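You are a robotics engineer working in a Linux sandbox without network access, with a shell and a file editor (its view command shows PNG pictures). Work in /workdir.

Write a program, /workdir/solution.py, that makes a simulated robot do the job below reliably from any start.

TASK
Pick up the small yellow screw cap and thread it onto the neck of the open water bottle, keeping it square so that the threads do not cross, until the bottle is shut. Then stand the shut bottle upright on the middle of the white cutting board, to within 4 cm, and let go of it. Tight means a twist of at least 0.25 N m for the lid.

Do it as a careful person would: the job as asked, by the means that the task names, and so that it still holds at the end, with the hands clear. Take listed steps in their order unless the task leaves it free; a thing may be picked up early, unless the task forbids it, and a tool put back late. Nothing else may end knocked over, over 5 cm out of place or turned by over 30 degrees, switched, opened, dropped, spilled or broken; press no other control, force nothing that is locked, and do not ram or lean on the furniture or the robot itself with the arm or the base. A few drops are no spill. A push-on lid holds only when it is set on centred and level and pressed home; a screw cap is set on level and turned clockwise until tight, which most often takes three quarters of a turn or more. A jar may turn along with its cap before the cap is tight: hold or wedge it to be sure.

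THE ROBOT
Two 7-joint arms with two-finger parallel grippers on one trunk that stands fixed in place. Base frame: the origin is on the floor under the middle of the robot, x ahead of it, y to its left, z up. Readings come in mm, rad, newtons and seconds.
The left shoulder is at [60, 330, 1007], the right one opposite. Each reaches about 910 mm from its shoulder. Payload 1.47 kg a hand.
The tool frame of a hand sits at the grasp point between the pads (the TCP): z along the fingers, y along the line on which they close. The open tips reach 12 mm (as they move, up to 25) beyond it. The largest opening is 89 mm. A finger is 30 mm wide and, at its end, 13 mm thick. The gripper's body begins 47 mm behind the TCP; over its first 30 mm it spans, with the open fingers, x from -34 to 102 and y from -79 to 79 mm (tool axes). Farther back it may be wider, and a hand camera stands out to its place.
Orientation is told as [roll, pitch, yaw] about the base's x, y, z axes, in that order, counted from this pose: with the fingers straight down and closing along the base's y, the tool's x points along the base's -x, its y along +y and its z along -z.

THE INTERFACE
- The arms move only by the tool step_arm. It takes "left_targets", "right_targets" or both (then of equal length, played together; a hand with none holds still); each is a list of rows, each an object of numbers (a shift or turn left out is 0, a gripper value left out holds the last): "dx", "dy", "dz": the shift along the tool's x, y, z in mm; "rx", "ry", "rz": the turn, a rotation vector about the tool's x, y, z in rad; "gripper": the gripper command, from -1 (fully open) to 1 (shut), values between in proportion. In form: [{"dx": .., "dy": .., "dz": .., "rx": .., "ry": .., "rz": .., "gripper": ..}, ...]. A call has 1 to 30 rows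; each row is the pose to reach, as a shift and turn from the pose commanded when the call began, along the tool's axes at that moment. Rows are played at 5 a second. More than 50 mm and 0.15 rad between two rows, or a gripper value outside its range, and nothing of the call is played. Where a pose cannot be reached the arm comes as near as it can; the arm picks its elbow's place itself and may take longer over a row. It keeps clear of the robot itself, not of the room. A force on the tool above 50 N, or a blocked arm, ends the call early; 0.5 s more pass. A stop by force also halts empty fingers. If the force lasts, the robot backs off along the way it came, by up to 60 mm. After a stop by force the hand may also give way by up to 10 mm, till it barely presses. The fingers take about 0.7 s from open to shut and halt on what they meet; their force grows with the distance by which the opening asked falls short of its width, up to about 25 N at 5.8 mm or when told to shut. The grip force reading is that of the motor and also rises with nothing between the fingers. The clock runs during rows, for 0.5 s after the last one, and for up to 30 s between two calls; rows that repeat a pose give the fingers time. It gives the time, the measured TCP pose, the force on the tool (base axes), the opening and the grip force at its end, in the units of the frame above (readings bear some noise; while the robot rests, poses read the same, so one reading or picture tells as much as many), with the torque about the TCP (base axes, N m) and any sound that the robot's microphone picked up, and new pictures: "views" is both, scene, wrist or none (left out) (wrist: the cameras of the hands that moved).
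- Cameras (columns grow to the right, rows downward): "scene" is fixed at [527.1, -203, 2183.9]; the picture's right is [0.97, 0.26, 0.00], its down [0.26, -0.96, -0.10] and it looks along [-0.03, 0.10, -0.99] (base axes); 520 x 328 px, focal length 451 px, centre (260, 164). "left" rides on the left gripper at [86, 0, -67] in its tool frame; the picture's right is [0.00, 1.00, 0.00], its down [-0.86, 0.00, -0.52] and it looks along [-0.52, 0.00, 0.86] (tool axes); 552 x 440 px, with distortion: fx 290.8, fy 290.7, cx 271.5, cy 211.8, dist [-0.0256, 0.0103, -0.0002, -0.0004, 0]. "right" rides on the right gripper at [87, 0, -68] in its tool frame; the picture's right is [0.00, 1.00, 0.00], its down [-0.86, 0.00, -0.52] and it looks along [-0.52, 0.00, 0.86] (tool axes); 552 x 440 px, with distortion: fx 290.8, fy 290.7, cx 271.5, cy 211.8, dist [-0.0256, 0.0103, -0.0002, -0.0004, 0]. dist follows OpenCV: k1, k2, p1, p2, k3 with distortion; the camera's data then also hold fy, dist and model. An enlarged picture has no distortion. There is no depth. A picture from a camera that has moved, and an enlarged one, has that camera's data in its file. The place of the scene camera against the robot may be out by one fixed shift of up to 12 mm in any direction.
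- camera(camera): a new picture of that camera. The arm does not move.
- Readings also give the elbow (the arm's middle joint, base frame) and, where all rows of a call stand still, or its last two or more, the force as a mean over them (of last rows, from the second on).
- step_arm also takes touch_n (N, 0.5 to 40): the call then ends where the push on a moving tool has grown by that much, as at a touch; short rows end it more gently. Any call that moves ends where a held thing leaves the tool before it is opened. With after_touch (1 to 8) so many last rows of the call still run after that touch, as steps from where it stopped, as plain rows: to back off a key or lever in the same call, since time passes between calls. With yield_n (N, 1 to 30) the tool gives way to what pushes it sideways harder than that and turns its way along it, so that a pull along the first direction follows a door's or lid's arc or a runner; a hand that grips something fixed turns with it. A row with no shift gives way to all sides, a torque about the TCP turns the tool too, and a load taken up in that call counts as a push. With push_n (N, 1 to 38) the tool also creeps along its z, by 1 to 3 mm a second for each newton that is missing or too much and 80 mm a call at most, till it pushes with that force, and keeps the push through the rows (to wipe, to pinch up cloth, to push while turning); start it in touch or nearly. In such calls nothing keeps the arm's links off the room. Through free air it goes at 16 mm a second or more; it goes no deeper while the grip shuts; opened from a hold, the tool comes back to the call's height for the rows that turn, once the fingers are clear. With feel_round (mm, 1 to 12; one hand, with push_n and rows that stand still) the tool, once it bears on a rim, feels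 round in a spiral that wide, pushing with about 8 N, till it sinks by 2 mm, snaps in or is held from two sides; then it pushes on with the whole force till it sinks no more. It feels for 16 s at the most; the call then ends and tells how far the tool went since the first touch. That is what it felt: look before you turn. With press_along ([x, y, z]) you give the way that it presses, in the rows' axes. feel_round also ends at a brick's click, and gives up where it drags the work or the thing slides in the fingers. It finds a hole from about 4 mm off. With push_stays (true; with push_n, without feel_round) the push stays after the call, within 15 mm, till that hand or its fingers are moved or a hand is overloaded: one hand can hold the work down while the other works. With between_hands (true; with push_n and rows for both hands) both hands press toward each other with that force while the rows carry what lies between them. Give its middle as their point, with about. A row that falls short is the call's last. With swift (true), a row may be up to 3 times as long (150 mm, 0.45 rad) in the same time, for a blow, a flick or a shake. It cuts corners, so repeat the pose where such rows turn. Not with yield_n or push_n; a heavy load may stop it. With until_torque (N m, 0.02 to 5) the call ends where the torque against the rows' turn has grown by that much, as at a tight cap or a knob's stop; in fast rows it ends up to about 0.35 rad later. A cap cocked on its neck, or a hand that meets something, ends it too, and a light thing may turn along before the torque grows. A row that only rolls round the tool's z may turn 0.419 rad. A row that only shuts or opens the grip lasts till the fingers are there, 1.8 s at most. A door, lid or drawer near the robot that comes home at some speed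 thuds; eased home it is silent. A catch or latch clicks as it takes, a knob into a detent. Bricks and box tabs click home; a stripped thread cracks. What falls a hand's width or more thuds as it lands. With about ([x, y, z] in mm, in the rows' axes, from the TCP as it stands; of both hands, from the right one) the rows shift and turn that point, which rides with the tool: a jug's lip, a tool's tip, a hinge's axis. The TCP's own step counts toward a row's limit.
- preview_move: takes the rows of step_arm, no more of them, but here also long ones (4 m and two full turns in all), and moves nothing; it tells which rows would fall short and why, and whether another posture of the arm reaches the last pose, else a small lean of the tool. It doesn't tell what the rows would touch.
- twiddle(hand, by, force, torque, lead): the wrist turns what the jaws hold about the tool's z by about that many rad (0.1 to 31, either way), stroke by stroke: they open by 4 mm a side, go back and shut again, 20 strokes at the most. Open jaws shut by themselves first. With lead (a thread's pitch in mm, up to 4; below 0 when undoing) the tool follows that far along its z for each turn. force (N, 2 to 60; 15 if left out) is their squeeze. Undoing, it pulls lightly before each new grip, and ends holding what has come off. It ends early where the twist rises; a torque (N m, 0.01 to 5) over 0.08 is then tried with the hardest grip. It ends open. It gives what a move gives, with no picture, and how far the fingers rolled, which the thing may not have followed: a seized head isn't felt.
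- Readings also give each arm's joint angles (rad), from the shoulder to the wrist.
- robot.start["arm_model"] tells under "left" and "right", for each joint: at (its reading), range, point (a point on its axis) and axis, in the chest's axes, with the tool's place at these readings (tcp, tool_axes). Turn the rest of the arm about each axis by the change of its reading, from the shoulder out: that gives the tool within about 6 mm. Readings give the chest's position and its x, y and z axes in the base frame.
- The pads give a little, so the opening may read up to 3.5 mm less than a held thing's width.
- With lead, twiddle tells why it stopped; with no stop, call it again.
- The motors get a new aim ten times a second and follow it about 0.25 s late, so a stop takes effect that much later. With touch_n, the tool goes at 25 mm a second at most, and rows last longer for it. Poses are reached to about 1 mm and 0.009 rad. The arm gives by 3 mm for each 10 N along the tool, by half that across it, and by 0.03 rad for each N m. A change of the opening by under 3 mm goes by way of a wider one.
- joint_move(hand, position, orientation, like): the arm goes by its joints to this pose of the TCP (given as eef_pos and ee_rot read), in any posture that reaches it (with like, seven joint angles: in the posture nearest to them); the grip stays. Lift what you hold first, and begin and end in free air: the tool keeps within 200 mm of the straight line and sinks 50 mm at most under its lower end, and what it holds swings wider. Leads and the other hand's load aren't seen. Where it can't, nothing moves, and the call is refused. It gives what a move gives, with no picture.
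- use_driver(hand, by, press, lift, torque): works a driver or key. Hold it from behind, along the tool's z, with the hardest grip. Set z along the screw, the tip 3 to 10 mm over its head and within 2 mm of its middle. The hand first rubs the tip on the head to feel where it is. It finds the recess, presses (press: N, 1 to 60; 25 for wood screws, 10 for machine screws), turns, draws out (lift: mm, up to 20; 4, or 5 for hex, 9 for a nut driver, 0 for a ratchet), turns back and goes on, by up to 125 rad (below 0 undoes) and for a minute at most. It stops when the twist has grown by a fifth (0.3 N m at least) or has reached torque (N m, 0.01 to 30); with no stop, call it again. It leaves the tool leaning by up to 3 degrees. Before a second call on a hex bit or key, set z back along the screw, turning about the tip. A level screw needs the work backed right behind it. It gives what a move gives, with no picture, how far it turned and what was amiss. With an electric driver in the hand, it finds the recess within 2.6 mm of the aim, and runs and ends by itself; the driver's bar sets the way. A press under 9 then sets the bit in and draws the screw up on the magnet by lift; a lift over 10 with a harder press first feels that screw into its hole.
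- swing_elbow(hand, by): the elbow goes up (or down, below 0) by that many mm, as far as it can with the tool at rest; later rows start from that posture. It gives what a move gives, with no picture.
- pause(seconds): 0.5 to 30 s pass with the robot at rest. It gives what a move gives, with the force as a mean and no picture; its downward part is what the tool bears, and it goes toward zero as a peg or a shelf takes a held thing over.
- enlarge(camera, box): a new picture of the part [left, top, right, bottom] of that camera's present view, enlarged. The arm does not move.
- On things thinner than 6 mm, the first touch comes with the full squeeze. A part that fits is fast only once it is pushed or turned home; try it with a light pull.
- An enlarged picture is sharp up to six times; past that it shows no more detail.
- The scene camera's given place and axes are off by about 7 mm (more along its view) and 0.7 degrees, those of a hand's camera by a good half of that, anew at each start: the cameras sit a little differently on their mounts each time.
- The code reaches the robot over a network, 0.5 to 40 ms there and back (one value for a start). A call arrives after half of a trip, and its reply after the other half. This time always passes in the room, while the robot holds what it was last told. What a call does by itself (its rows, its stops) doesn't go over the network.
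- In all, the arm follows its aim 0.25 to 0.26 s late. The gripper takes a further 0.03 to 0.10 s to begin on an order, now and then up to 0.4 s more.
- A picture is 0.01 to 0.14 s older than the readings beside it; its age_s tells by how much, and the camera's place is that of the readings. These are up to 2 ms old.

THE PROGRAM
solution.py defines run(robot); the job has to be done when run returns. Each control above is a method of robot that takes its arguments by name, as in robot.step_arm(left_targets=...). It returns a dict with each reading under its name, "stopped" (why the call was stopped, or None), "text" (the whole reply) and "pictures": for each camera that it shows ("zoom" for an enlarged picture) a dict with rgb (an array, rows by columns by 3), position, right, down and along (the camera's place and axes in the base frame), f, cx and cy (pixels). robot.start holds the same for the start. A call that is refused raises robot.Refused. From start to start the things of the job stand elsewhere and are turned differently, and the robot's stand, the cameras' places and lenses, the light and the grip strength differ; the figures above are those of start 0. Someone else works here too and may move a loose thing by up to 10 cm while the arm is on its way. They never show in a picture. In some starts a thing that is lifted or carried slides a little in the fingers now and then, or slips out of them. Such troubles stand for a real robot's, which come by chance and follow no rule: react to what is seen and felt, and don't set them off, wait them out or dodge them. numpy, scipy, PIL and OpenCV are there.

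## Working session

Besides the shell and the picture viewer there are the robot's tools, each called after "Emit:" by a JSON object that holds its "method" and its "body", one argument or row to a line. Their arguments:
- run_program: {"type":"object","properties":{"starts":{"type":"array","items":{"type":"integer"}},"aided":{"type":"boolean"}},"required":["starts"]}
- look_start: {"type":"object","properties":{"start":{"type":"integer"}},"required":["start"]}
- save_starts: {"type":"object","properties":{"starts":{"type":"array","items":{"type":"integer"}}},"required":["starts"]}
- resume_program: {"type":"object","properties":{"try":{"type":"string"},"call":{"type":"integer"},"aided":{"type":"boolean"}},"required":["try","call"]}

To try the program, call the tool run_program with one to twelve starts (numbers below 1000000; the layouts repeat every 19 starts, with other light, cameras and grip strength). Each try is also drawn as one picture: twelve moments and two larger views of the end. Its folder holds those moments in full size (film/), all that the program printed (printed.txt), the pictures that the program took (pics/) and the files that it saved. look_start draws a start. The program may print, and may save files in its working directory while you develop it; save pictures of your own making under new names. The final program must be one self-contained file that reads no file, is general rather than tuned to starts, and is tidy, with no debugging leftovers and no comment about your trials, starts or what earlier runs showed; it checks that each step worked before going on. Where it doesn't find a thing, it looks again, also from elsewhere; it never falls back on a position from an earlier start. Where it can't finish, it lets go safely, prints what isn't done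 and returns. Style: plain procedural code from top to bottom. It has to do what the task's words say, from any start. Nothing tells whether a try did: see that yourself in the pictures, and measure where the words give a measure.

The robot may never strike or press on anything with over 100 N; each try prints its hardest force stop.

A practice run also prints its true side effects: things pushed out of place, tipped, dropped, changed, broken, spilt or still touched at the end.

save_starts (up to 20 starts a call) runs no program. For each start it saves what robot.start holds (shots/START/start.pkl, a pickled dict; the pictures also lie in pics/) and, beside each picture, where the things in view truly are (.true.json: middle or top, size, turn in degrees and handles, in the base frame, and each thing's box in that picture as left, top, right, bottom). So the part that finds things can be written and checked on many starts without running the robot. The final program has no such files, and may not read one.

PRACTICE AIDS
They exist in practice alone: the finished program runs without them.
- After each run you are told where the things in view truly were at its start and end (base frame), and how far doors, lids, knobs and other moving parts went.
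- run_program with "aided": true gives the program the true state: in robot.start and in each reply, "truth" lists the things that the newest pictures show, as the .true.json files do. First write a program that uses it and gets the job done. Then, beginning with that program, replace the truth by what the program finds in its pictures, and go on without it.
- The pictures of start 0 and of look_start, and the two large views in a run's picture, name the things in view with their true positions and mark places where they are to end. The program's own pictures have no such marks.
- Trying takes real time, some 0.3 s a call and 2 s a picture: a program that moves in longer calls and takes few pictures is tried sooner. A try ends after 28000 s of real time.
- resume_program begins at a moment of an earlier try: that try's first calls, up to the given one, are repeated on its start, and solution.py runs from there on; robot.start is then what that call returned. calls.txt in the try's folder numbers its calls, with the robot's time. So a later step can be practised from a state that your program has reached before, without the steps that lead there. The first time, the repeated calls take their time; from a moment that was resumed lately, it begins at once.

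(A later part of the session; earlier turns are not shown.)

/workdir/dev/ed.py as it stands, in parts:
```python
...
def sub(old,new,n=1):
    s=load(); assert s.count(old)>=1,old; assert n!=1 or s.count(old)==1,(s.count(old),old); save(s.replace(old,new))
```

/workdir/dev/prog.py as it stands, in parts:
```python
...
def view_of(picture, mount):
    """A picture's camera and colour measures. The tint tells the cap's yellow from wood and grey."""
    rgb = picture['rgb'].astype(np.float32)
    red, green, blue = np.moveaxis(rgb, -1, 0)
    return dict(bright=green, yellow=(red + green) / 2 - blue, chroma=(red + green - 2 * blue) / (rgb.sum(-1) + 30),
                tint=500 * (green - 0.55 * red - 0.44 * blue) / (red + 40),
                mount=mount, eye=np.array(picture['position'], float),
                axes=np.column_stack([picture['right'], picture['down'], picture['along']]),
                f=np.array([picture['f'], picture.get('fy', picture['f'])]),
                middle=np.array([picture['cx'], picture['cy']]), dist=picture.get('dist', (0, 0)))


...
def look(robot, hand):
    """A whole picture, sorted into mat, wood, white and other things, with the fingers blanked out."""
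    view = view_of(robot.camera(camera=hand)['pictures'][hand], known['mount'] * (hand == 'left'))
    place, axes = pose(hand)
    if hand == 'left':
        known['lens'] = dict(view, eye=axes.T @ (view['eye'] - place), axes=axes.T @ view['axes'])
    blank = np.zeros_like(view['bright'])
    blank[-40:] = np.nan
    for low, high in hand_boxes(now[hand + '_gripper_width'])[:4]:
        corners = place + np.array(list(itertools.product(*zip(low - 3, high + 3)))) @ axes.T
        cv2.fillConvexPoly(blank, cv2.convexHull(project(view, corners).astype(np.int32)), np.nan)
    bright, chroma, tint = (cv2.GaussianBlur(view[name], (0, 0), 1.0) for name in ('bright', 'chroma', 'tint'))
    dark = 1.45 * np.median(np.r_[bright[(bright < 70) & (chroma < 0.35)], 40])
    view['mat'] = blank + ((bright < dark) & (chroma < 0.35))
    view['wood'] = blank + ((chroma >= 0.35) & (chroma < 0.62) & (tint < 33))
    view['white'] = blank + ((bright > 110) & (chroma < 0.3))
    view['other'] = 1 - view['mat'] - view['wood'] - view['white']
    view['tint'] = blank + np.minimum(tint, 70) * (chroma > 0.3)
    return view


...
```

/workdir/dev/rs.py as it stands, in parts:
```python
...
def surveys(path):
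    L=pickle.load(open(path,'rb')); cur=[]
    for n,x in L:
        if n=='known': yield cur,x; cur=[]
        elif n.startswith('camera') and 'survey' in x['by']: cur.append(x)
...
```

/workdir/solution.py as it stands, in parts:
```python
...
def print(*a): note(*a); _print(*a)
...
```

```bash
cd /workdir; sed -n 330,700p dev/prog.py
```

```text
def zoom(robot, point, radius):
    """An enlarged picture of what lies round a point, by the left camera; None if that is out of view."""
    lens, (place, axes) = dict(known['lens'], mount=known['mount']), pose('left')
    local = axes.T @ (point - place)
    middle = project(lens, local)
    half = max(radius * lens['f'][0] / np.linalg.norm(local - lens['eye']), 40)
    size = np.array(lens['bright'].shape[::-1])
    if np.any(middle < 15) or np.any(middle > size - 15):
        return None
    box = np.r_[np.maximum(middle - half, 0), np.minimum(middle + half, size)].astype(int).tolist()
    return view_of(robot.enlarge(camera='left', box=box)['pictures']['zoom'], known['mount'])


# ---------------------------------------------------------------- outlines

def find_edges(view, model, place, turn, reach):
    """Pairs points of a model's outline with the nearest sharp end of yellow: rows of point, normal, edge."""
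    found = []
    image = cv2.GaussianBlur(view['yellow'], (0, 0), 1.0)
    scale = view['f'][0] / np.linalg.norm(place - view['eye'])
    steps = np.linspace(-reach, reach, 41) * scale
    top, foot = project(view, np.array([place, place - 10 * UP + 0.01 * (view['eye'] - place) * [1, 1, 0]]))
    for profile, half_arc, count, sign in model:
        points = revolve(profile, 180)
        pixels = project(view, place + points @ turn.T)
        angles = np.arctan2(*(foot - top)[::-1]) + np.linspace(-half_arc, half_arc, count)
        normals = np.column_stack([np.cos(angles), np.sin(angles)])
        picks = (pixels @ normals.T).argmax(0)
        lines = pixels[picks, None] + steps[:, None] * normals[:, None]
        fall = np.nan_to_num(sign * (sample(image, lines - normals[:, None]) - sample(image, lines + normals[:, None])))
        peak = np.abs(np.arange(len(steps)) - fall.argmax(1)[:, None]) < 5
        weights = np.clip(fall - 0.7 * fall.max(1, keepdims=True), 0, None) * peak + 1e-9
        edge = (pixels[picks] * normals).sum(1) + (weights * steps).sum(1) / weights.sum(1)
        edge[fall.max(1) < 3] += 100 * scale
        found.append(np.column_stack([points[picks], normals / scale, edge / scale]))
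    return np.vstack(found)


def misfit(view, edges, place, turn):
    return (project(view, place + edges[:, :3] @ turn.T) * edges[:, 3:5]).sum(1) - edges[:, 5]


def robust_fit(gaps, spread, scale, start=None):
    """The changes, expected within about spread, that close most of the gaps to within scale."""
    def cost(x):
        ratio = gaps(x * spread) / scale
        return np.r_[np.sign(ratio) * np.sqrt(np.log1p(ratio ** 2)), x]
    return spread * least_squares(cost, np.zeros(len(spread)) if start is None else start / spread).x


def fit_outline(view, model, place, turn, spread):
    """Fits a shift and turn, in the model's axes. Gives place, axes, the share that fits and the edges."""
    def changed(x):
        return place + turn @ x[:3], turn @ Rot.from_rotvec(x[3:]).as_matrix()
    change = np.zeros(6)
    for reach in (2.2, 1.3, 0.7):
        edges = find_edges(view, model, *changed(change), reach)
        change = robust_fit(lambda x: misfit(view, edges, *changed(x)), np.array(spread) + 1e-6, reach / 4, change)
    return *changed(change), np.mean(np.abs(misfit(view, edges, *changed(change))) < 0.25), edges


def ring_score(view, mouths):
    """How much the near half of the neck ring shows for each place of the mouth."""
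    toward = view['eye'] - mouths
    bearing = np.arctan2(toward[..., 1], toward[..., 0])
    slant = apart(view['eye'], mouths) / np.abs(toward[..., 2])
    blur = max(0.3, 0.4 * view['f'][0] / np.linalg.norm(toward, axis=-1).mean())
    chroma = cv2.GaussianBlur(view['chroma'], (0, 0), blur)
    ridges = []
    for angle in np.linspace(-1.5, 1.5, 15):
        out = np.stack([np.cos(bearing + angle), np.sin(bearing + angle), 0 * bearing], -1)
        band = mouths + RING_BAND[0] * out + RING_BAND[1] * UP
        gap = out * (2.4 + 2.2 * slant * np.cos(angle))[..., None]
        inner, middle, outer = (sample(chroma, project(view, band + side * gap)) for side in (-1, 0, 1))
        ridges.append(np.clip(np.minimum(middle - outer, 2 * (middle - inner)), -0.1, 0.25))
    return np.nan_to_num(np.mean(ridges, 0))


def fit_neck(view, guess, span, height_spread=0.0):
    """The middle of the mouth and the ring's edges, if the ring shows within span of the guess."""
    if view is None:
        return None, None
    mouths = grid(guess - span, guess + span, 0.7, guess[2])
    start = mouths.reshape(-1, 3)[ring_score(view, mouths).argmax()]
    mouth, _, share, edges = fit_outline(view, RING, start, np.eye(3), (20, 20, height_spread, 0, 0, 0))
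    return (mouth, edges) if share > 0.6 else (None, None)


def cap_patch(view, guess):
    """A yellow patch of the cap's size near the guess: its middle, at the guess's height, its lesser width
    and the yaw along which that lies. None if there is none."""
    if view is None:
        return None
    sight = Rot.align_vectors([view['eye'] - guess], [UP])[0].as_matrix()
    square = grid((-45, -45), (45, 45), 0.5, 0.0)
    tint, chroma = (np.nan_to_num(shown(view, name, guess + square @ sight.T)) for name in ('tint', 'chroma'))
    colour = cv2.GaussianBlur(tint + 100 * np.maximum(chroma - 0.3, 0), (0, 0), 1.0)
    colour = ndimage.grey_closing(colour, 5)
    low, high = np.percentile(colour, [30, 98])
    for share in (0.4, 0.55, 0.7):
        labels, count = ndimage.label(ndimage.binary_fill_holes(colour > low + max(share * (high - low), 12)))
        for patch in (labels == label for label in range(1, count + 1)):
            points = square[patch]
            if len(points) > 1000 and np.median(chroma[patch]) > 0.25:
                variances, directions = np.linalg.eigh(np.cov(points[:, :2].T))
                narrow, wide = 4 * np.sqrt(variances)
                if 28 < wide < 39 and len(points) / 4 > 0.73 * narrow * wide:
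                    middle, beside = (along_ray(view, guess + sight @ (points.mean(0) + [*offset, 0]), guess[2])
                                      for offset in ((0, 0), directions[:, 0]))
                    return middle, narrow, np.arctan2(beside[1] - middle[1], beside[0] - middle[0])
    return None


def closed_end(view, place, turn):
    """The direction of the cap's closed end, which is evenly bright where the hollow end is not."""
    facing = turn[:, 2] * np.sign(turn[:, 2] @ (view['eye'] - place))
    face = place + CAP_HALF * facing + revolve([(r, 0) for r in range(4, 13)], 24) @ turn.T
    dark, light = np.nanpercentile(shown(view, 'bright', face), [10, 90])
    return facing if dark > 0.75 * light else -facing


def fit_held_cap(view):
    """The middle and axes of the cap in the left fingers, or None."""
    place, axes = pose('left')
    level = axes @ FINGERS_DOWN
    places = place + grid((-12, 8), (12, 27), 0.7, 0.0).reshape(-1, 3)[:, [0, 2, 1]] @ axes.T
    edges = find_edges(view, CAP, places.mean(0), level, 1.0)
    pixels = project(view, places[:, None] + edges[:, :3] @ level.T)
    step = 0.8 * edges[:, 3:5] / (edges[:, 3:5] ** 2).sum(1, keepdims=True)
    fall = np.nan_to_num(sample(view['yellow'], pixels - step) - sample(view['yellow'], pixels + step))
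    start = places[np.clip(fall, -10, 40).mean(1).argmax()]
    middle, turn, share, _ = fit_outline(view, CAP, start, level, (10, 2, 10, 0, 0.1, 0))
    if turn[:, 2] @ level[:, 2] > np.cos(0.12):
        middle, turn, share, _ = fit_outline(view, CAP, middle, level, (10, 2, 10, 0, 0, 0))
    return (middle, turn) if share > 0.4 and 6 < (middle - place) @ axes[:, 2] < 29 else None


# ---------------------------------------------------------------- the table and what stands on it

TABLE_STEP = 4.0
TABLE_GRID = grid((200, -620), (1000, 560), TABLE_STEP, TABLE)


def overlay(views, name, points):
    return mean_of([shown(view, name, points) for view in views])


def hull(mask):
    """The convex hull of the broad parts of a mask."""
    cells = np.argwhere(ndimage.binary_opening(mask, iterations=5))[:, ::-1].astype(np.int32)
    filled = np.zeros(mask.shape, np.uint8)
    return (cv2.fillConvexPoly(filled, cv2.convexHull(cells), 1) if len(cells) else filled) > 0


def beyond_board(offsets, yaw):
    """How far places, given from the board's middle, lie outside its edge."""
    return (np.abs(offsets @ turned('z', yaw))[..., :2] - BOARD_SIZE / 2).max(-1)


def on_board(points):
    if known['board'] is None:
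        return np.zeros(points.shape[:-1], bool)
    return beyond_board(points - known['board'], known['board yaw']) < 0


def ground_height(points):
    cells = np.rint((points - TABLE_GRID[0, 0])[..., :2] / TABLE_STEP).astype(int)
    cells = np.clip(cells, 0, np.subtract(TABLE_GRID.shape[:2], 1))
    return known['ground'][cells[..., 0], cells[..., 1]]


def spot_board(views):
    """Notes the board if its outline shows: white within, wood or mat without."""
    points = TABLE_GRID + BOARD_THICKNESS * UP
    white = overlay(views, 'white', points) - overlay(views, 'wood', points) - overlay(views, 'mat', points)
    offsets, best = grid((-260, -260), (261, 261), TABLE_STEP, 0.0), 0.8
    for yaw in np.radians(np.arange(0, 180, 2)):
        beyond = beyond_board(offsets, yaw)
        kernel = -np.sign(beyond) * (np.abs(beyond) < 25)
        score = cv2.filter2D(white, -1, kernel / (kernel > 0).sum(), borderType=cv2.BORDER_CONSTANT)
        if score.max() > best:
            best, known['board'], known['board yaw'] = score.max(), points.reshape(-1, 3)[score.argmax()], yaw
    return best > 0.8


def spot_obstacles(views, mat):
    """Points over the mat through which no picture shows the ground, and which reach down to it."""
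    points = np.array([TABLE_GRID[::2, ::2] + rise * UP for rise in range(24, 130, 14)])
    seen = []
    for view in views:
        board_behind = on_board(along_ray(view, points, TABLE + BOARD_THICKNESS))
        seen.append(shown(view, 'other', points) + shown(view, 'white', points) * ~board_behind)
    solid = mat[::2, ::2] & (np.isfinite(seen).sum(0) >= 2) & (mean_of(seen) > 0.9)
    return points[ndimage.binary_propagation(solid & (points[..., 2] < TABLE + 30), mask=solid)]


def bottle_points():
    """Points of the bottle and, as long as it holds the bottle, of the right hand."""
    if holds_bottle():
        return holding_points(*aim['right'])
    return known['mouth'] + revolve([(32, -depth) for depth in np.arange(0, BOTTLE_HEIGHT, 15)], 12)


def forget_bottle():
    """Drops the obstacle points that belong to the bottle, whose shape and place are known better."""
    gaps = apart(known['obstacles'][:, None], bottle_points()).min(1)
    known['obstacles'] = known['obstacles'][gaps > 55]


def bottle_score(view, mouths):
    """How much the bottle's grey body, with plain ground on both sides, shows for each place of the mouth."""
    across = np.cross(view['eye'] - mouths, UP)
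    across /= np.linalg.norm(across, axis=-1, keepdims=True) + 1e-6
    body = view['other'] + 0.5 * view['white'] - 0.4
    score = 0
    for (radius, height), side in itertools.product(BOTTLE_PROFILE, (-1, 1)):
        for image, beyond, weight in ((body, -8, 0.5), (body, -20, 0.5), (view['other'], 8, -1)):
            pixels = project(view, mouths + height * UP + side * (radius + beyond) * across)
            score = score + weight * np.nan_to_num(sample(image, pixels))
    return score / (2 * len(BOTTLE_PROFILE)) + 2 * ring_score(view, mouths)


def cap_score(view, places):
    """How much a small yellow patch, and no stripe or edge of a large one, shows at each place."""
    inner, outer = (np.array([shown(view, 'tint', places + offset) for offset in revolve([(radius, 0)], count)])
                    for radius, count in ((5, 4), (29, 16)))
    outer = np.nan_to_num(outer, nan=25)
    return inner.mean(0) - np.maximum(np.sort(outer, 0)[-5], np.minimum(outer[:8], outer[8:]).max(0))


def peaks(places, score, least):
    """The few best places that lie well apart."""
    found = []
    while len(found) < 4 and np.max(score, initial=least) > least:
        found.append(places[score.argmax()])
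        score = np.where(apart(places, found[-1]) < 40, least, score)
    return found


def spot_bottle(views, mouths):
    """The likeliest places of the bottle's mouth. Once it is shut, only those at which its cap shows."""
    score = sum(bottle_score(view, mouths) for view in views)
    if not known['shut']:
        return peaks(mouths, score, 0.4)
    score += sum(np.nan_to_num(cap_score(view, mouths)) for view in views) / 30
    patches = [cap_patch(view, mouth - 4 * UP) for mouth in [known['mouth'], *peaks(mouths, score, 0.4)]
               for view in views]
    return [middle + 4 * UP for middle, narrow, _ in filter(None, patches) if narrow > 27]


def spot_cap(views, middles):
    """The likeliest places of the loose cap."""
    scores = [cap_score(view, middles) for view in views]
    return peaks(middles, mean_of(scores) + np.nan_to_num(scores).max(0), 30)


def look_down_on_bottle(robot):
    """A picture by the right camera from straight over the bottle, where the cap stands out from the ground."""
    side = from_side(known['mouth'])
    move(robot, 'right', at_height(known['mouth'] - 50 * side[:, 2], 1140), side @ turned('y', -0.85))
    return look(robot, 'right')


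def survey(robot, attempt):
    """Looks over the table, from other places at each attempt. Notes the board, the free ground, what stands
    in the way and where bottle and cap may be. Tells whether the board showed."""
    shift = np.array([(0, 0, 0), (70, 80, -40), (-30, -70, -20)][attempt % 3])
    views = []
    if not holds_bottle():
        park(robot)
        if known['shut']:
            views.append(look_down_on_bottle(robot))
        repose(robot, 'right', [380, -190, 1180] + shift * [1, -1, 1], FINGERS_DOWN, POSTURE_DOWN)
        views.append(look(robot, 'right'))
        repose(robot, 'right', np.array([480, -400, 1130]), lying(np.pi / 2), POSTURE_LEVEL)
    for place, yaw in (((400, 190, 1180), 0.3), ((420, -20, 1170), 0.3), ((630, 170, 1090), 3.3)):
        hover(robot, place + shift, yaw, width=None if holds_cap() else 89)
        views.append(look(robot, 'left'))
    board_seen = not holds_bottle() and spot_board(views)     # the right arm would hide a part of it
    labels, _ = ndimage.label(overlay(views, 'mat', TABLE_GRID) > 0.6)
    mat = labels == 1 + np.bincount(labels.ravel(), minlength=2)[1:].argmax()
    wood, board = overlay(views, 'wood', TABLE_GRID) > 0.4, on_board(TABLE_GRID)
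    known['ground'] = TABLE + np.where(board, BOARD_THICKNESS, MAT_THICKNESS * hull(mat))
    known['room'] = TABLE_STEP * sum(ndimage.distance_transform_edt(ndimage.binary_closing(bare, iterations=2))
                                     for bare in (mat, wood & (known['ground'] == TABLE)))
    known['obstacles'] = spot_obstacles(views, ndimage.binary_dilation(hull(mat), iterations=8))
    if known['mouth'] is not None:
        forget_bottle()
    feet = np.dstack([TABLE_GRID[..., :2], known['ground']])
    feet = feet[ndimage.binary_erosion(hull(mat | wood), iterations=3) | board]
    known['bottle guesses'] = spot_bottle(views, feet + BOTTLE_HEIGHT * UP)
    known['cap guesses'] = spot_cap(views, feet + 12 * UP)
    return board_seen


def free_spots(room, near):
    """The places with that much bare, even ground all round where both hands can work, the nearest first."""
    spots = np.dstack([TABLE_GRID[..., :2], known['ground']])[::5, ::5][known['room'][::5, ::5] > room]
    spots = spots[(apart(spots, SHOULDER['left']) < 650) & (spots[:, 0] > 380)]
    return spots[np.argsort(apart(spots, near))]


# ---------------------------------------------------------------- the bottle

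def calibrate(robot, guess):
    """Looks at the neck from four sides. Fits the left camera's mount and gives the mouth's middle, or None."""
    sights, mouth = [], guess
    for rise, yaw in ((95, 3.5), (0, 4.6), (0, 0.4), (0, NECK_YAWS[0])):
        hover(robot, at_height(mouth, TRAVEL + rise), yaw)
        view = zoom(robot, mouth - 12 * UP, 40 if not sights else 32)
        seen, edges = fit_neck(view, at_height(mouth, guess[2]), 20, height_spread=8)
        if seen is not None:
            sights.append((view, edges))
            mouth = at_height(seen, guess[2])
        elif not sights and rise == 0:
            return None
    if len(sights) < 2:
        return None

    def gaps(x):
        return np.concatenate([misfit(dict(view, mount=x[:6]), edges, mouth + x[6:], np.eye(3))
                               for view, edges in sights])
    change = np.zeros(9)
    for scale in (3.0, 0.7, 0.15):
        change = robust_fit(gaps, np.array([3, 3, 6, 0.005, 0.005, 0.005, 50, 50, 0.3]), scale, change)
    if np.mean(np.abs(gaps(change)) < 0.3) < 0.6:
        return None
    known['mount'] = change[:6]
    return mouth + change[6:]


def grasp_bottle(robot):
    """Grips the bottle from the right. While it is open, the left camera sees to it that it has not moved."""
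    mouth, watched = known['mouth'], not known['shut']
    forget_bottle()
    if watched:
        hover(robot, at_height(mouth, TRAVEL), NECK_YAWS[0])
    grip = mouth + (BOTTLE_GRIP - BOTTLE_HEIGHT) * UP
    turn = max((from_side(grip, swing) for swing in (0, -0.25, 0.25, -0.5)), key=lambda axes: (
        in_reach('right', at_height(grip - 170 * axes[:, 2], 1060), axes),
        min(approach_clearance(89, grip, axes, 160, known['obstacles']), 15)))
    along = turn[:, 2]
    going = move(robot, 'right', at_height(grip - 170 * along, 1060), turn, width=89)
    going = going and move(robot, 'right', grip - 170 * along + 110 * UP)
    for gap in (170, 100, 55, 0):
        if going and watched:
            seen = fit_neck(zoom(robot, mouth - 12 * UP, 32), mouth, 12)[0]
            going = seen is not None and apart(seen, mouth) < 4
        going = going and move(robot, 'right', grip - gap * along, touch_n=6)
    if going:
        set_fingers(robot, 'right', 0)
    if not holds_bottle():
        leave_bottle(robot)
    return holds_bottle()


def leave_bottle(robot):
    """Opens the right hand, draws it back and raises it."""
    park(robot)
    set_fingers(robot, 'right', 89)
    place, turn = aim['right']
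    if place[2] < 1000:
        move(robot, 'right', place - 100 * turn[:, 2], step=15)
        move(robot, 'right', at_height(aim['right'][0], 1150))


def take_bottle(robot):
    """Grips the open bottle where it was last seen, and looks for it anew if it is not there."""
    for attempt in range(5):
        if known['mouth'] is not None and grasp_bottle(robot):
            return
```

```bash
cd /workdir; sed -n 700,1052p dev/prog.py
```

```text
            return
        survey(robot, attempt)
        known['mouth'] = first_found(calibrate(robot, guess) for guess in known['bottle guesses'])
    raise Stuck('the bottle could not be found and gripped')


def carrying_height(goal, points):
    """The least lift with which the held bottle passes over the points on its way to the goal."""
    start, first = aim['right']
    swing = Rot.from_matrix(first.T @ from_side(goal)).as_rotvec()
    way = [(start + s * (at_height(goal, start[2]) - start), first @ Rot.from_rotvec(s * swing).as_matrix())
           for s in np.linspace(0.1, 1, 16)]
    rise = max(0.0, ground_height(goal) - ground_height(start))
    return next((lift for lift in (25 + rise, 60, 95) if all(
        clearance(holding_boxes(), place + lift * UP, turn, points) > 12 for place, turn in way)), 135)


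def carry_bottle(robot, goal, points):
    """Carries the bottle to the goal and stands it there. Tells whether it is still held.
    Wherever it is felt to have slid down in the fingers, it is stood down and gripped anew."""
    park(robot)
    for _ in range(6):
        start, lift = aim['right'][0], carrying_height(goal, points)
        if move(robot, 'right', start + lift * UP, step=8) and bears_bottle():
            move(robot, 'right', at_height(goal, start[2] + lift), from_side(goal), touch_n=3)
        if not holds_bottle():
            set_fingers(robot, 'right', 0)
        place = aim['right'][0]
        there = apart(place, goal) < 8
        if holds_bottle() and (there or np.ptp(ground_height(place + revolve([(42, 0)], 12))) < 5):
            if bears_bottle():
                lower(robot, 'right', lift + 20, 2.5)
            set_fingers(robot, 'right', 76)       # lets it settle upright
            move(robot, 'right', at_height(place, ground_height(place) + BOTTLE_GRIP), step=8, touch_n=6)
            set_fingers(robot, 'right', 0)
        if there or not holds_bottle():
            break
    known['mouth'] = at_height(place, ground_height(place) + BOTTLE_HEIGHT)
    return holds_bottle()


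def barred(place, grip):
    """Whether the right arm, with the bottle at the grip, bars the left hand from a place."""
    wrist = grip - WRIST_BACK * from_side(grip)[:, 2]
    return apart(place, wrist) < 230 or place[1] < wrist[1]


def make_room(robot, cap, fits):
    """Moves the bottle to the free spot nearest the workplace at which fits(points of hand and bottle) holds."""
    points = np.vstack([known['obstacles'], cap + revolve([(16, 16)], 8)])
    for spot in free_spots(42, WORKPLACE)[:120]:
        grip = spot + BOTTLE_GRIP * UP
        clear = not barred(cap, grip) and clearance(holding_boxes(), grip, from_side(grip), points) > 15
        if clear and fits(holding_points(grip, from_side(grip))):
            break
    else:
        return
    known['moved'] = True
    for _ in range(4):
        if not holds_bottle():
            take_bottle(robot)
        if carry_bottle(robot, spot, points):
            return
        leave_bottle(robot)


# ---------------------------------------------------------------- fetching the cap

def best_grip(middle, end, others):
    """The best way to grip the cap clear of the other points: merit, yaw, pitch and the cap's place in the hand.
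    A cap that is right way up is best taken level. Otherwise the hand leans, with the closed end toward
    the camera, so that it can tip the cap by a quarter turn."""
    if abs(end[2]) > 0.7:
        leans = [(0.0, (0, 0, CAP_DEPTH)), (LEAN, (3, 0, 25)), (-LEAN, (-3, 0, 25))]
        leans = leans if end[2] > 0 else [leans[1], leans[0], leans[2]]
        options = [(rank, yaw, *lean) for rank, lean in enumerate(leans) for yaw in np.arange(*YAW_RANGE, 0.2)]
    else:
        yaw = np.arctan2(-end[1], -end[0])
        leans = [(LEAN, (-11, 0, 21.3)), (0.0, (0, 0, 14)), (-LEAN, (11, 0, 21.3))]
        options = [(rank + 3 * flip, (yaw + np.pi * flip) % (2 * np.pi), *lean)
                   for rank, lean in enumerate(leans) for flip in (0, 1)]
    missed = [(yaw, pitch) for place, yaw, pitch in known['missed grips'] if apart(place, middle) < 10]
    distance = apart(known['obstacles'], middle)
    loose = known['obstacles'][(distance > 40) & (distance < 260)]
    best = (-np.inf,)
    for rank, yaw, pitch, held in options:
        turn = from_above(yaw, pitch)
        place = middle - turn @ held
        start = place - CAP_APPROACH * turn[:, 2]
        if YAW_RANGE[0] - 0.3 < yaw < YAW_RANGE[1] + 0.2 and in_reach('left', at_height(start, TRAVEL), turn):
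            sure, likely = (min(approach_clearance(50, place, turn, CAP_APPROACH, points),
                                clearance(hand_boxes(50), start + 50 * UP, turn, points)) for points in (others, loose))
            merit = min(sure, likely, 35) + (100 * (6 - rank) if likely > 8 else -rank)
            merit -= 250 * sum(abs(yaw - tried) < 0.7 and pitch == lean for tried, lean in missed)
            if sure > 12 and merit > best[0]:
                best = merit, yaw, pitch, held
    return best


def examine_cap(robot, guess):
    """Looks closely at a place, from its most open side first. Gives the middle of the cap there and the
    direction of its closed end, or None."""
    points = np.vstack([known['obstacles'], bottle_points()])
    toward = (points - guess).T @ np.exp(-apart(points, guess) / 25)
    for swing, back in ((0, 0), (0.5, 60), (-1.5, 30)):
        yaw = usable(np.arctan2(toward[1], toward[0]) + swing)
        hover(robot, at_height(guess, TRAVEL) - back * heading(yaw), yaw, width=89)
        view = zoom(robot, guess, 45)
        patch = cap_patch(view, guess)
        if patch is not None:
            break
    else:
        return None
    middle, narrow, yaw = patch
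    turn, rise = (np.eye(3), CAP_HALF) if narrow > 28 else (lying(yaw), CAP_RADIUS)
    middle = along_ray(view, middle, ground_height(middle) + rise)
    if narrow <= 28:                              # it lies on its side: look at one of its ends
        sides = [(middle - 130 * heading(angle), angle) for angle in (yaw, yaw + np.pi)]
        place, angle = max(sides, key=lambda side: min(apart(side[0], known['mouth']), 130)
                           - apart(side[0], SHOULDER['left']) / 4)
        hover(robot, at_height(place, TRAVEL), usable(angle))
        view = zoom(robot, middle, 45) or view
    return middle, closed_end(view, middle, turn)


def find_cap(robot, guesses):
    """Looks for the cap at the places, then all over the table, and at last with the right arm out of the way.
    Gives its middle and the direction of its closed end."""
    for attempt in range(5):
        for guess in guesses:
            possible = apart(guess, SHOULDER['left']) < 790 and apart(guess, known['mouth']) > 34
            if possible and not (holds_bottle() and barred(guess, aim['right'][0])):
                cap = examine_cap(robot, guess)
                if cap is not None:
                    return cap
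        if attempt:
            leave_bottle(robot)
        survey(robot, attempt)
        guesses = known['cap guesses']
    raise Stuck('the cap could not be found within reach')


def pick_cap(robot, middle, yaw, pitch, held):
    """Grips the cap, after a last look just short of it, and lifts it. Tells whether it is held."""
    turn = from_above(yaw, pitch)
    place = middle - turn @ held
    start = place - CAP_APPROACH * turn[:, 2]
    hover(robot, at_height(start, TRAVEL), yaw, width=50)
    going = move(robot, 'left', at_height(start, TRAVEL), turn)
    if going and all(move(robot, 'left', goal, touch_n=4) for goal in (start, place - 35 * turn[:, 2])):
        patch = cap_patch(zoom(robot, middle, 45), middle)
        if patch is None or apart(patch[0], middle) < 6:
            move(robot, 'left', place, step=4, touch_n=4)
            if aim['left'][0][2] < place[2] + 3:
                set_fingers(robot, 'left', 0)
    if not holds_cap():
        set_fingers(robot, 'left', 50)
        known['missed grips'] += ((middle, yaw, pitch),)
    if pitch and aim['left'][0][2] < start[2]:
        move(robot, 'left', start)
    move(robot, 'left', at_height(aim['left'][0], TRAVEL))
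    return holds_cap()


def put_cap(robot, pitch, held):
    """Sets the held cap down on a free spot of the mat, with the hand at that pitch. Gives the spot."""
    points = np.vstack([known['obstacles'], bottle_points()])
    spots, options = free_spots(45, (520, 280)), []
    for spot, yaw in itertools.product(spots[spots[:, 2] > TABLE], (1.9, 2.4, 1.4)):
        turn = from_above(yaw, pitch)
        place = spot + CAP_RADIUS * UP - turn @ held
        way = ((0, pitch), (80, pitch), (160, pitch), (200, pitch / 2), (0, LEAN), (0, 0.0))
        room = min(clearance(hand_boxes(50), place + rise * UP, from_above(yaw, lean), points) for rise, lean in way)
        if in_reach('left', place, turn):
            options.append((room, spot, yaw, place, turn))
            if room > 45:
                break
    if not options:
        raise Stuck('there is no free spot on which to set the cap down')
    _, spot, yaw, place, turn = max(options, key=lambda option: option[0])
    if hover(robot, at_height(place, TRAVEL), yaw) and move(robot, 'left', place + 160 * UP, turn):
        if move(robot, 'left', place + 12 * UP, touch_n=6):
            lower(robot, 'left', 32, 2)
    if aim['left'][0][2] < place[2] + 10 or not holds_cap():
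        set_fingers(robot, 'left', 46)
    move(robot, 'left', at_height(aim['left'][0], place[2] + 160), step=15)
    move(robot, 'left', at_height(aim['left'][0], TRAVEL), from_above(yaw))
    return spot + 12 * UP


def fetch_cap(robot, guesses):
    """Takes the cap, turning it right way up first if need be."""
    for _ in range(16):
        middle, end = find_cap(robot, guesses)
        guesses = [middle]
        wanted = best_grip(middle, end, np.empty((0, 3)))[0] - 50
        awkward = not known['moved'] and apart(known['mouth'], WORKPLACE) > 130
        if awkward or best_grip(middle, end, bottle_points())[0] < wanted:
            make_room(robot, middle, lambda others: best_grip(middle, end, others)[0] > wanted + 35)
        _, *grip = best_grip(middle, end, bottle_points())
        if not grip:
            break
        if pick_cap(robot, middle, *grip):
            yaw, pitch, held = grip
            if end[2] > 0.7 and pitch == 0:
                return
            tipping = pitch == LEAN and (end[2] < -0.7 or end @ heading(yaw) < -0.7)
            guesses = [put_cap(robot, pitch + tipping * np.pi / 2, held)]
    raise Stuck('the cap could not be picked up')


# ---------------------------------------------------------------- shutting the bottle

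def line_up(robot, gap):
    """Brings the held cap level over the mouth, its middle that far above it, by one picture of both.
    Gives the TCP's height over the cap's middle, or None if they don't show."""
    view = zoom(robot, known['mouth'] + gap * UP, 38) if holds_cap() else None
    mouth = first_found(fit_neck(view, known['mouth'], span)[0] for span in (12, 20))
    held = None if mouth is None else fit_held_cap(view)
    if held is None:
        return None
    known['mouth'], (middle, turn), (place, axes) = mouth, held, pose('left')
    level = from_above(left_yaw()) @ aim['left'][1].T
    if turn[:, 2] @ -axes[:, 2] < 0.999:
        level = Rot.align_vectors([UP], [turn[:, 2]])[0].as_matrix()
    offset = level @ (place - middle)
    move(robot, 'left', mouth + gap * UP + offset, level @ aim['left'][1], step=5)
    return offset[2]


def seat_cap(robot, yaw):
    """Lines the held cap up until two looks agree, sets it on the neck and lets go if it went down over it."""
    hover(robot, at_height(known['mouth'], TRAVEL), yaw)
    for gap in (20, 11, 11, 11, 11):
        before, depth = aim['left'][0], line_up(robot, gap)
        if depth is None or np.linalg.norm(aim['left'][0] - before) < 2:
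            break
    else:
        return
    if depth is None or not lower(robot, 'left', 18, 3):
        return
    seated = known['mouth'][2] + depth + 3
    if holds_cap() and pose('left')[0][2] > seated:
        play(robot, 'left', [aim['left']] * 3, push_n=8, feel_round=3)
        aim['left'] = pose('left')
    if pose('left')[0][2] < seated:
        set_fingers(robot, 'left', 46)


def cap_rise(robot):
    """How far the middle of the cap on the neck is over the mouth; None if no cap is there."""
    mouth = known['mouth']
    hover(robot, at_height(mouth, TRAVEL), NECK_YAWS[0], width=50)
    view = zoom(robot, mouth, 32)
    if view is None:
        return None
    fits = [fit_outline(view, CAP, mouth + rise * UP, np.eye(3), (0.5, 0.5, 5, 0, 0, 0)) for rise in (-3, 0, 3, 6)]
    share, rise = max((share * (middle[2] > mouth[2] - 6), middle[2] - mouth[2]) for middle, _, share, _ in fits)
    return rise if share > 0.4 else None


def twist(robot, **options):
    """Goes down round the cap, turns it stroke by stroke and gives the angle through which the fingers rolled."""
    move(robot, 'left', known['mouth'] + CAP_DEPTH * UP, step=5, touch_n=6)
    reply = robot.twiddle(hand='left', force=20, **options)
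    now.update(reply)
    aim['left'] = pose('left')
    return abs(reply.get('fingers rolled', 0.0))


def tighten_cap(robot, rise):
    """Turns the cap on the neck until it is tight. Takes it off again unless it ran home on its thread."""
    rolled = twist(robot, by=12, torque=CLOSING_TORQUE, lead=THREAD_LEAD)
    tight = 'twist' in (now['stopped'] or '')
    shut = cap_rise(robot)
    ran_down = rolled > 2.5 and (shut is None or shut < rise - 1)
    if tight and (ran_down or (shut is not None and shut < CAP_HOME)):
        return True
    twist(robot, by=-9, lead=-THREAD_LEAD)
    return False


def shut_bottle(robot):
    """Fetches the cap, sets it on and tightens it, going back a step wherever one has failed."""
    fetch_cap(robot, known['cap guesses'])
    for _ in range(8):
        if not holds_bottle():
            take_bottle(robot)
        for yaw in NECK_YAWS:
            if holds_cap():
                seat_cap(robot, yaw)
        if holds_cap():                           # it would not go on: take both things afresh
            spot = put_cap(robot, 0.0, (0, 0, CAP_DEPTH))
            leave_bottle(robot)
            known['mouth'] = None
            take_bottle(robot)
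            fetch_cap(robot, [spot])
            continue
        rise = cap_rise(robot)
        if rise is None or rise > 3:              # it lies askew on the neck, or else on the table
            move(robot, 'left', known['mouth'] + (CAP_DEPTH + 6) * UP, step=5, touch_n=6)
            set_fingers(robot, 'left', 0)
            if not holds_cap():
                fetch_cap(robot, [])
        elif tighten_cap(robot, rise):
            known['shut'] = True
            return
    raise Stuck('the cap could not be screwed on')


# ---------------------------------------------------------------- finishing

def stand_on_board(robot):
    """Stands the bottle on the middle of the board, looks at the result and corrects it if need be."""
    for attempt in range(7):
        if known['board'] is not None and holds_bottle():
            carry_bottle(robot, known['board'], known['obstacles'])
        leave_bottle(robot)
        if survey(robot, attempt) and known['bottle guesses']:
            seen = known['bottle guesses'][0]
            if apart(seen, known['mouth']) > 18:
                known['mouth'] = seen
            if apart(known['mouth'], known['board']) < 20:
                return
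            grasp_bottle(robot)
    raise Stuck('the bottle could not be stood on the middle of the board')


def let_go(robot):
    """Sets down what the hands hold and takes them clear."""
    with contextlib.suppress(Stuck, robot.Refused):
        if holds_cap():
            put_cap(robot, 0.0, (0, 0, CAP_DEPTH))
    set_fingers(robot, 'left', 89)
    if holds_bottle() and aim['right'][0][2] > ground_height(aim['right'][0]) + BOTTLE_GRIP + 3:
        lower(robot, 'right', 160, 2.5)
    leave_bottle(robot)


def run(robot):
    now.update(robot.start)
    aim.update(left=pose('left'), right=pose('right'))
    known.update(NOTHING_KNOWN)
    try:
        take_bottle(robot)
        shut_bottle(robot)
        stand_on_board(robot)
    except (Stuck, robot.Refused) as trouble:
        let_go(robot)
        print('Not done:', 'standing the bottle on the board' if known['shut'] else
              'shutting the bottle and standing it on the board', f'({trouble}).')
    else:
        print('The bottle is shut and stands on the middle of the board.')
```

```bash
cd /workdir/dev; cat g2.py; echo ------; cat mode_gain.py; echo -----; cat tail.py; echo ----; cat ed.py; cat mk.sh; cat rs.py | head -60
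```

```text
from rs import *
import copy,warnings; warnings.simplefilter('ignore')
from multiprocessing import Pool
def gained(x,g):
    x=dict(x); x['pictures']={k:dict(p,rgb=np.clip(p['rgb']*np.array(g),0,255).astype(np.uint8)) for k,p in x['pictures'].items()}; return x
def one(a):
    p,gl,gr=a
    shots,k=next(surveys(p)); S=[gained(shots[0],gr)]+[gained(x,gl) for x in shots[1:]]
    M.known.clear(); M.known.update(M.NOTHING_KNOWN); M.now.update(S[0]['readings']); M.aim.update(left=M.pose('left'),right=M.pose('right'))
    M.repose=M.hover=lambda *a,**k:None
    ok=M.survey(Fake(S),0); K=M.known
    rank=lambda G,t:next((i for i,g in enumerate(G) if M.apart(g,t)<15),9)
    return int(p.split('start')[1].split('/')[0]),rank(K['bottle guesses'],tr(shots,'water bottle')),rank(K['cap guesses'],tr(shots,'lid')),M.apart(K['board'],tr(shots,'board')) if ok else 999,len(K['obstacles'])/len(k['obstacles']),(K['room']>42).sum()/(k['room']>42).sum(),np.mean(K['ground']!=k['ground'])*100
if __name__=='__main__':
    P=sorted(glob.glob('../runs/033_*/log.pkl')+glob.glob('../runs/035_start16*/log.pkl')+glob.glob('../runs/030_start13[58]/log.pkl')+glob.glob('../runs/026_start125/log.pkl')+glob.glob('../runs/037_start1[79][03]/log.pkl'))
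    with Pool(4) as pool:
        for gl,gr in eval(sys.argv[1]):
            R=np.array(pool.map(one,[(p,gl,gr) for p in P if gl<=1 or not any(s in p for s in ('125','167','164'))]))
            print(gl,gr,'bottle',np.bincount(R[:,1].astype(int)),'cap',np.bincount(R[:,2].astype(int)),'board',R[:,3].max().round(),'obst',np.percentile(R[:,4],[0,50,100]),'room',np.percentile(R[:,5],[0,50,100]),'ground%',np.percentile(R[:,6],[50,100]))
------

import os, re as _re
_G = GAINS[int(_re.search(r'start(\d+)', os.getcwd()).group(1)) % len(GAINS)]
class _Gain:
    def __init__(s, r): s.r = r; s.start = r.start; s.Refused = r.Refused
    def __getattr__(s, name):
        def call(**k):
            r = getattr(s.r, name)(**k)
            if k.get('camera') == 'left':
                for p in r['pictures'].values(): p['rgb'] = np.clip(p['rgb'] * np.array(_G), 0, 255).astype(np.uint8)
            return r
        return call
_run2 = run
def run(robot):
    _print('gain', _G); _run2(_Gain(robot))
-----


import pickle, warnings, functools, traceback, time as _t
np.set_printoptions(precision=2, suppress=True, linewidth=220)
LOG = []; _f = open('dbg.txt', 'w'); _print = print; _depth = [0]; TR = {}
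def note(*a): _print('  ' * _depth[0], *a, file=_f, flush=True)
def print(*a): note(*a); _print(*a)
def _short(x):
    if isinstance(x, dict): return 'view'
    if isinstance(x, np.ndarray): return str(x).replace('\n', '') if x.size <= 9 else 'arr%s' % (x.shape,)
    if isinstance(x, (list, tuple)): return '(' + ', '.join(_short(y) for y in x[:4]) + (', ..%d' % len(x) if len(x) > 4 else '') + ')'
    if isinstance(x, float): return '%.2f' % x
    return str(x)[:40]
def _trace(name, enter=True):
    fn = globals()[name]
    def w(*a, **k):
        args = [x for x in a if not isinstance(x, Spy)]
        if enter: note('>', name, _short(args), 't%.0f' % now.get('t', 0)); _depth[0] += 1
        try: r = fn(*a, **k)
        finally: _depth[0] -= enter
        if name != 'cap_patch' or not known['shut']: note('<', name, _short(r))
        if name == 'survey': note('  board', known['board'], 'bottle', _short(known['bottle guesses']), 'cap', _short(known['cap guesses']), 'obst', len(known['obstacles'])); LOG.append(('known', {k: v for k, v in known.items() if 'lens' not in k}))
        if name == 'calibrate': note('  mount', known['mount'][:3], np.degrees(known['mount'][3:]))
        return r
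    globals()[name] = w
class Spy:
    def __init__(s, r): s.r = r; s.start = r.start; s.Refused = r.Refused; s.n = 0
    def __getattr__(s, name):
        def call(**k):
            r = getattr(s.r, name)(**k); s.n += 1
            if r.get('pictures'): LOG.append(('%s%d' % (name, s.n), dict(pictures=r['pictures'], truth=r.get('truth', []), mount=known['mount'].copy(), mouth=known.get('mouth'), by=[f.name for f in traceback.extract_stack()[-7:-1] if f.name != 'w'], readings={k: v for k, v in now.items() if k not in ('pictures', 'text', 'truth', 'arm_model')})))
            for t in r.get('truth', []):
                if t['name'] in ('lid', 'water bottle', 'board', 'part-peeled melon', 'tool rest'):
                    c = np.array(t.get('centre', t.get('top')), float); old = TR.get(t['name'])
                    if old is None or np.linalg.norm(old - c) > 2.5: note('  [true]', t['name'], c, 'tilt', t.get('tilt')); TR[t['name']] = c
            snd = [l[:100] for l in r['text'].split('\n') if 'sound' in l or 'fingers rolled' in l]
            h = 'right' if 'right_targets' in k or k.get('hand') == 'right' else 'left'
            if r.get('stopped') or snd: note('  #%d' % s.n, name, h, r.get(h + '_eef_pos'), 'w', r.get(h + '_gripper_width'), 'F', r.get(h + '_ft_force'), (r['stopped'] or '')[:90], snd)
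            return r
        return call
_play = play
def play(robot, hand, poses, width=None, **o):
    ok = _play(robot, hand, poses, width, **o)
    if not ok and not now['stopped']: note('  #%d SHORT' % robot.n, hand, poses[-1][0], pose(hand)[0], 'q', np.array(now[hand + '_joint angles']))
    return ok
_bb = bears_bottle
def bears_bottle():
    note('  bears', now['right_ft_force'], now['right_gripper_width']); return _bb()
_fo = fit_outline
def fit_outline(view, model, *a):
    r = _fo(view, model, *a); note('  fit', 'ring' if model is RING else 'cap', r[0], 'tilt%.1f' % np.degrees(np.arccos(min(1, r[1][2, 2]))), 'share %.2f' % r[2]); return r
for _n in 'survey calibrate grasp_bottle carry_bottle make_room examine_cap take_bottle pick_cap put_cap fetch_cap seat_cap line_up tighten_cap leave_bottle'.split(): _trace(_n)
for _n in 'cap_patch cap_rise lower carrying_height'.split(): _trace(_n, False)
_run = run
def run(robot):
    try: _run(Spy(robot))
    except Exception: print(traceback.format_exc()[-700:])
    finally: note('end t', now['t']); pickle.dump(LOG, open('log.pkl', 'wb'))
----
import re
def load(): return open('/workdir/dev/prog.py').read()
def save(s): open('/workdir/dev/prog.py','w').write(s)
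def span(s,name):
    a=s.index('\ndef %s('%name)+1; m=re.search(r'\n\n\n(?=\S)',s[a:]); return a,(a+m.start()+1 if m else len(s))
def put(name,text):
    s=load(); a,b=span(s,name); save(s[:a]+text.lstrip('\n')+s[b:] if text.strip() else s[:a]+s[b+2:])
def sub(old,new,n=1):
    s=load(); assert s.count(old)>=1,old; assert n!=1 or s.count(old)==1,(s.count(old),old); save(s.replace(old,new))
cd /workdir/dev; cat prog.py tail.py > ../solution.py; python -m pyflakes prog.py 2>/dev/null; python -c "import ast;ast.parse(open('../solution.py').read())"; wc -l prog.py
"""replays survey() on logged pictures"""
import pickle,sys,glob,numpy as np,prog as M
np.set_printoptions(precision=1,suppress=True,linewidth=200)
def surveys(path):
    L=pickle.load(open(path,'rb')); cur=[]
    for n,x in L:
        if n=='known': yield cur,x; cur=[]
        elif n.startswith('camera') and 'survey' in x['by']: cur.append(x)
class Fake:
    def __init__(s,shots): s.shots=list(shots)
    def camera(s,camera):
        x=s.shots.pop(0); M.now.update(x['readings']); return x
def replay(shots,k):
    M.known.clear(); M.known.update(mount=shots[0]['mount'],board=None,shut=k['shut']); M.now.update(shots[0]['readings'])
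    M.aim.update(left=M.pose('left'),right=M.pose('right'))
    M.repose=M.hover=lambda *a,**k:None
    return M.survey(Fake(shots),0)
def tr(shots,name):
    for x in shots:
        for t in x['truth']:
            if t['name']==name: return np.array(t.get('centre',t.get('top')),float)
```

```bash
cd /workdir; cp dev/prog.py solution.py; cp dev/prog.py dev/prog_v28.py; cd dev; cat > e1.py <<'EOF'
from rs import *
import cv2
from PIL import Image
P=sorted(glob.glob('../runs/033_*/log.pkl')+glob.glob('../runs/035_start16*/log.pkl')+glob.glob('../runs/030_start13[58]/log.pkl')+glob.glob('../runs/026_start125/log.pkl')+glob.glob('../runs/037_start1[79][03]/log.pkl'))
for p in P:
    shots,k=next(surveys(p))
    out=[]
    for x in shots:
        pic=list(x['pictures'].values())[0]; g=pic['rgb'][...,1]
        out.append('%3d/%3d/%3d/%3d c%.2f'%(*np.percentile(g,[10,20,30,95]),(pic['rgb'][...,0]>250).mean()))
    print(p.split('/')[2],' | '.join(out))
EOF
python e1.py
```

```text
026_start125  31/ 39/ 87/191 c0.00 |  49/ 55/ 67/255 c0.24 |  47/ 54/ 77/255 c0.30 |  44/ 49/ 54/255 c0.12
030_start135  37/ 43/ 75/206 c0.02 |  36/ 41/ 45/218 c0.00 |  38/ 43/ 48/247 c0.04 |  37/ 42/ 46/230 c0.01
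030_start138  71/ 83/136/255 c0.61 |  36/ 42/ 46/222 c0.05 |  34/ 39/ 44/229 c0.06 |  32/ 37/ 41/212 c0.00
033_start150  35/ 43/ 94/197 c0.00 |  31/ 35/ 39/196 c0.00 |  33/ 38/ 46/211 c0.00 |  28/ 32/ 35/184 c0.00
033_start151  36/ 43/ 95/205 c0.00 |  40/ 46/ 52/231 c0.03 |  38/ 43/ 52/229 c0.00 |  34/ 39/ 43/224 c0.00
033_start152  30/ 35/ 48/173 c0.00 |  33/ 38/ 43/199 c0.00 |  32/ 36/ 43/208 c0.00 |  30/ 34/ 37/198 c0.00
033_start153  27/ 32/ 63/166 c0.00 |  30/ 34/ 40/192 c0.00 |  24/ 28/ 33/172 c0.00 |  28/ 32/ 35/176 c0.00
033_start154  25/ 29/ 48/153 c0.00 |  30/ 34/ 37/187 c0.00 |  29/ 32/ 36/201 c0.00 |  27/ 32/ 35/189 c0.00
033_start155  29/ 34/ 45/177 c0.00 |  31/ 35/ 39/188 c0.00 |  29/ 33/ 38/197 c0.00 |  25/ 29/ 33/182 c0.00
033_start156  35/ 41/ 91/198 c0.00 |  38/ 43/ 48/230 c0.03 |  41/ 47/ 55/247 c0.11 |  34/ 38/ 42/229 c0.02
033_start157  30/ 36/ 74/173 c0.00 |  38/ 43/ 48/217 c0.02 |  38/ 43/ 49/231 c0.05 |  34/ 39/ 43/231 c0.07
033_start158  26/ 31/ 57/166 c0.00 |  34/ 40/ 45/227 c0.06 |  29/ 33/ 39/212 c0.00 |  30/ 36/ 41/196 c0.02
033_start159  26/ 33/ 79/159 c0.00 |  30/ 35/ 44/190 c0.00 |  30/ 35/ 62/186 c0.00 |  27/ 31/ 34/192 c0.00
033_start160  28/ 34/ 82/171 c0.00 |  32/ 37/ 47/205 c0.00 |  30/ 36/ 57/196 c0.00 |  27/ 30/ 34/183 c0.00
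033_start161  29/ 35/ 82/171 c0.00 |  36/ 40/ 45/210 c0.00 |  30/ 34/ 41/193 c0.00 |  36/ 40/ 44/234 c0.03
035_start162  26/ 31/ 71/167 c0.00 |  29/ 33/ 37/185 c0.00 |  30/ 34/ 40/197 c0.00 |  29/ 34/ 37/205 c0.00
035_start163  28/ 35/ 81/182 c0.00 |  28/ 32/ 38/168 c0.00 |  29/ 33/ 47/184 c0.00 |  25/ 29/ 32/186 c0.00
035_start164  37/ 45/ 99/208 c0.00 |  39/ 45/ 50/235 c0.07 |  30/ 35/ 42/200 c0.00 |  30/ 35/ 39/213 c0.00
035_start165  39/ 46/ 71/214 c0.00 |  32/ 36/ 41/189 c0.00 |  36/ 40/ 46/218 c0.00 |  29/ 34/ 37/203 c0.00
035_start166  29/ 40/ 88/166 c0.00 |  30/ 36/ 43/197 c0.00 |  31/ 36/ 53/196 c0.00 |  28/ 33/ 37/202 c0.00
035_start167  36/ 41/ 70/203 c0.00 |  44/ 50/ 54/251 c0.16 |  40/ 45/ 50/248 c0.19 |  38/ 43/ 47/225 c0.07
035_start168  25/ 31/ 69/164 c0.00 |  27/ 31/ 35/175 c0.00 |  28/ 32/ 39/184 c0.00 |  28/ 32/ 36/197 c0.00
035_start169  25/ 33/ 76/158 c0.00 |  26/ 30/ 35/178 c0.00 |  22/ 26/ 32/165 c0.00 |  21/ 25/ 27/158 c0.00
037_start170  27/ 33/ 74/171 c0.00 |  28/ 32/ 37/189 c0.00 |  25/ 29/ 35/182 c0.00 |  25/ 29/ 34/183 c0.00
037_start173  25/ 30/ 57/155 c0.00 |  25/ 28/ 31/162 c0.00 |  27/ 30/ 35/188 c0.00 |  23/ 27/ 30/172 c0.00
037_start190  56/ 66/ 89/255 c0.47 |  29/ 33/ 38/180 c0.00 |  29/ 33/ 39/191 c0.00 |  25/ 29/ 32/168 c0.00
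```

```bash
cd /workdir/dev; cat > x.py <<'EOF'
from ed import *
sub("""    rgb = picture['rgb'].astype(np.float32)
    red, green, blue = np.moveaxis(rgb, -1, 0)
    return dict(bright=green, yellow=(red + green) / 2 - blue, chroma=(red + green - 2 * blue) / (rgb.sum(-1) + 30),
                tint=500 * (green - 0.55 * red - 0.44 * blue) / (red + 40),
""","""    red, green, blue = np.moveaxis(picture['rgb'].astype(np.float32), -1, 0)
    red = np.maximum(red, (red > 250) * np.minimum(green / 0.72, 2 * green - blue))     # red burns out first
    return dict(bright=green, yellow=(red + green) / 2 - blue,
                chroma=(red + green - 2 * blue) / (red + green + blue + 30),
                tint=500 * (green - 0.55 * red - 0.44 * blue) / (red + 40),
""")
sub("""    dark = 1.45 * np.median(np.r_[bright[(bright < 70) & (chroma < 0.35)], 40])
    view['mat'] = blank + ((bright < dark) & (chroma < 0.35))
""","""    dark = np.median(np.r_[bright[(bright < 2.2 * np.percentile(bright, 10)) & (chroma < 0.35)], 40])
    view['mat'] = blank + ((bright < 1.45 * dark) & (chroma < 0.35))
""")
sub("((bright > 110) & (chroma < 0.3))","((bright > np.clip(2.9 * dark, 90, 235)) & (chroma < 0.3))")
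EOF
python x.py; time python g2.py "[(1,1),(1.9,1)]"
```

```text
1 1 bottle [26] cap [23  2  1] board 9.0 obst [0.9 1.  1. ] room [1.  1.  1.3] ground% [0.  0.3]
1.9 1 bottle [23] cap [15  5  2  0  0  0  0  0  0  1] board 9.0 obst [0.7 0.9 1. ] room [1.  1.  1.3] ground% [0.2 0.6]
real	2m20.770s
user	4m25.336s
sys	0m2.888s
```

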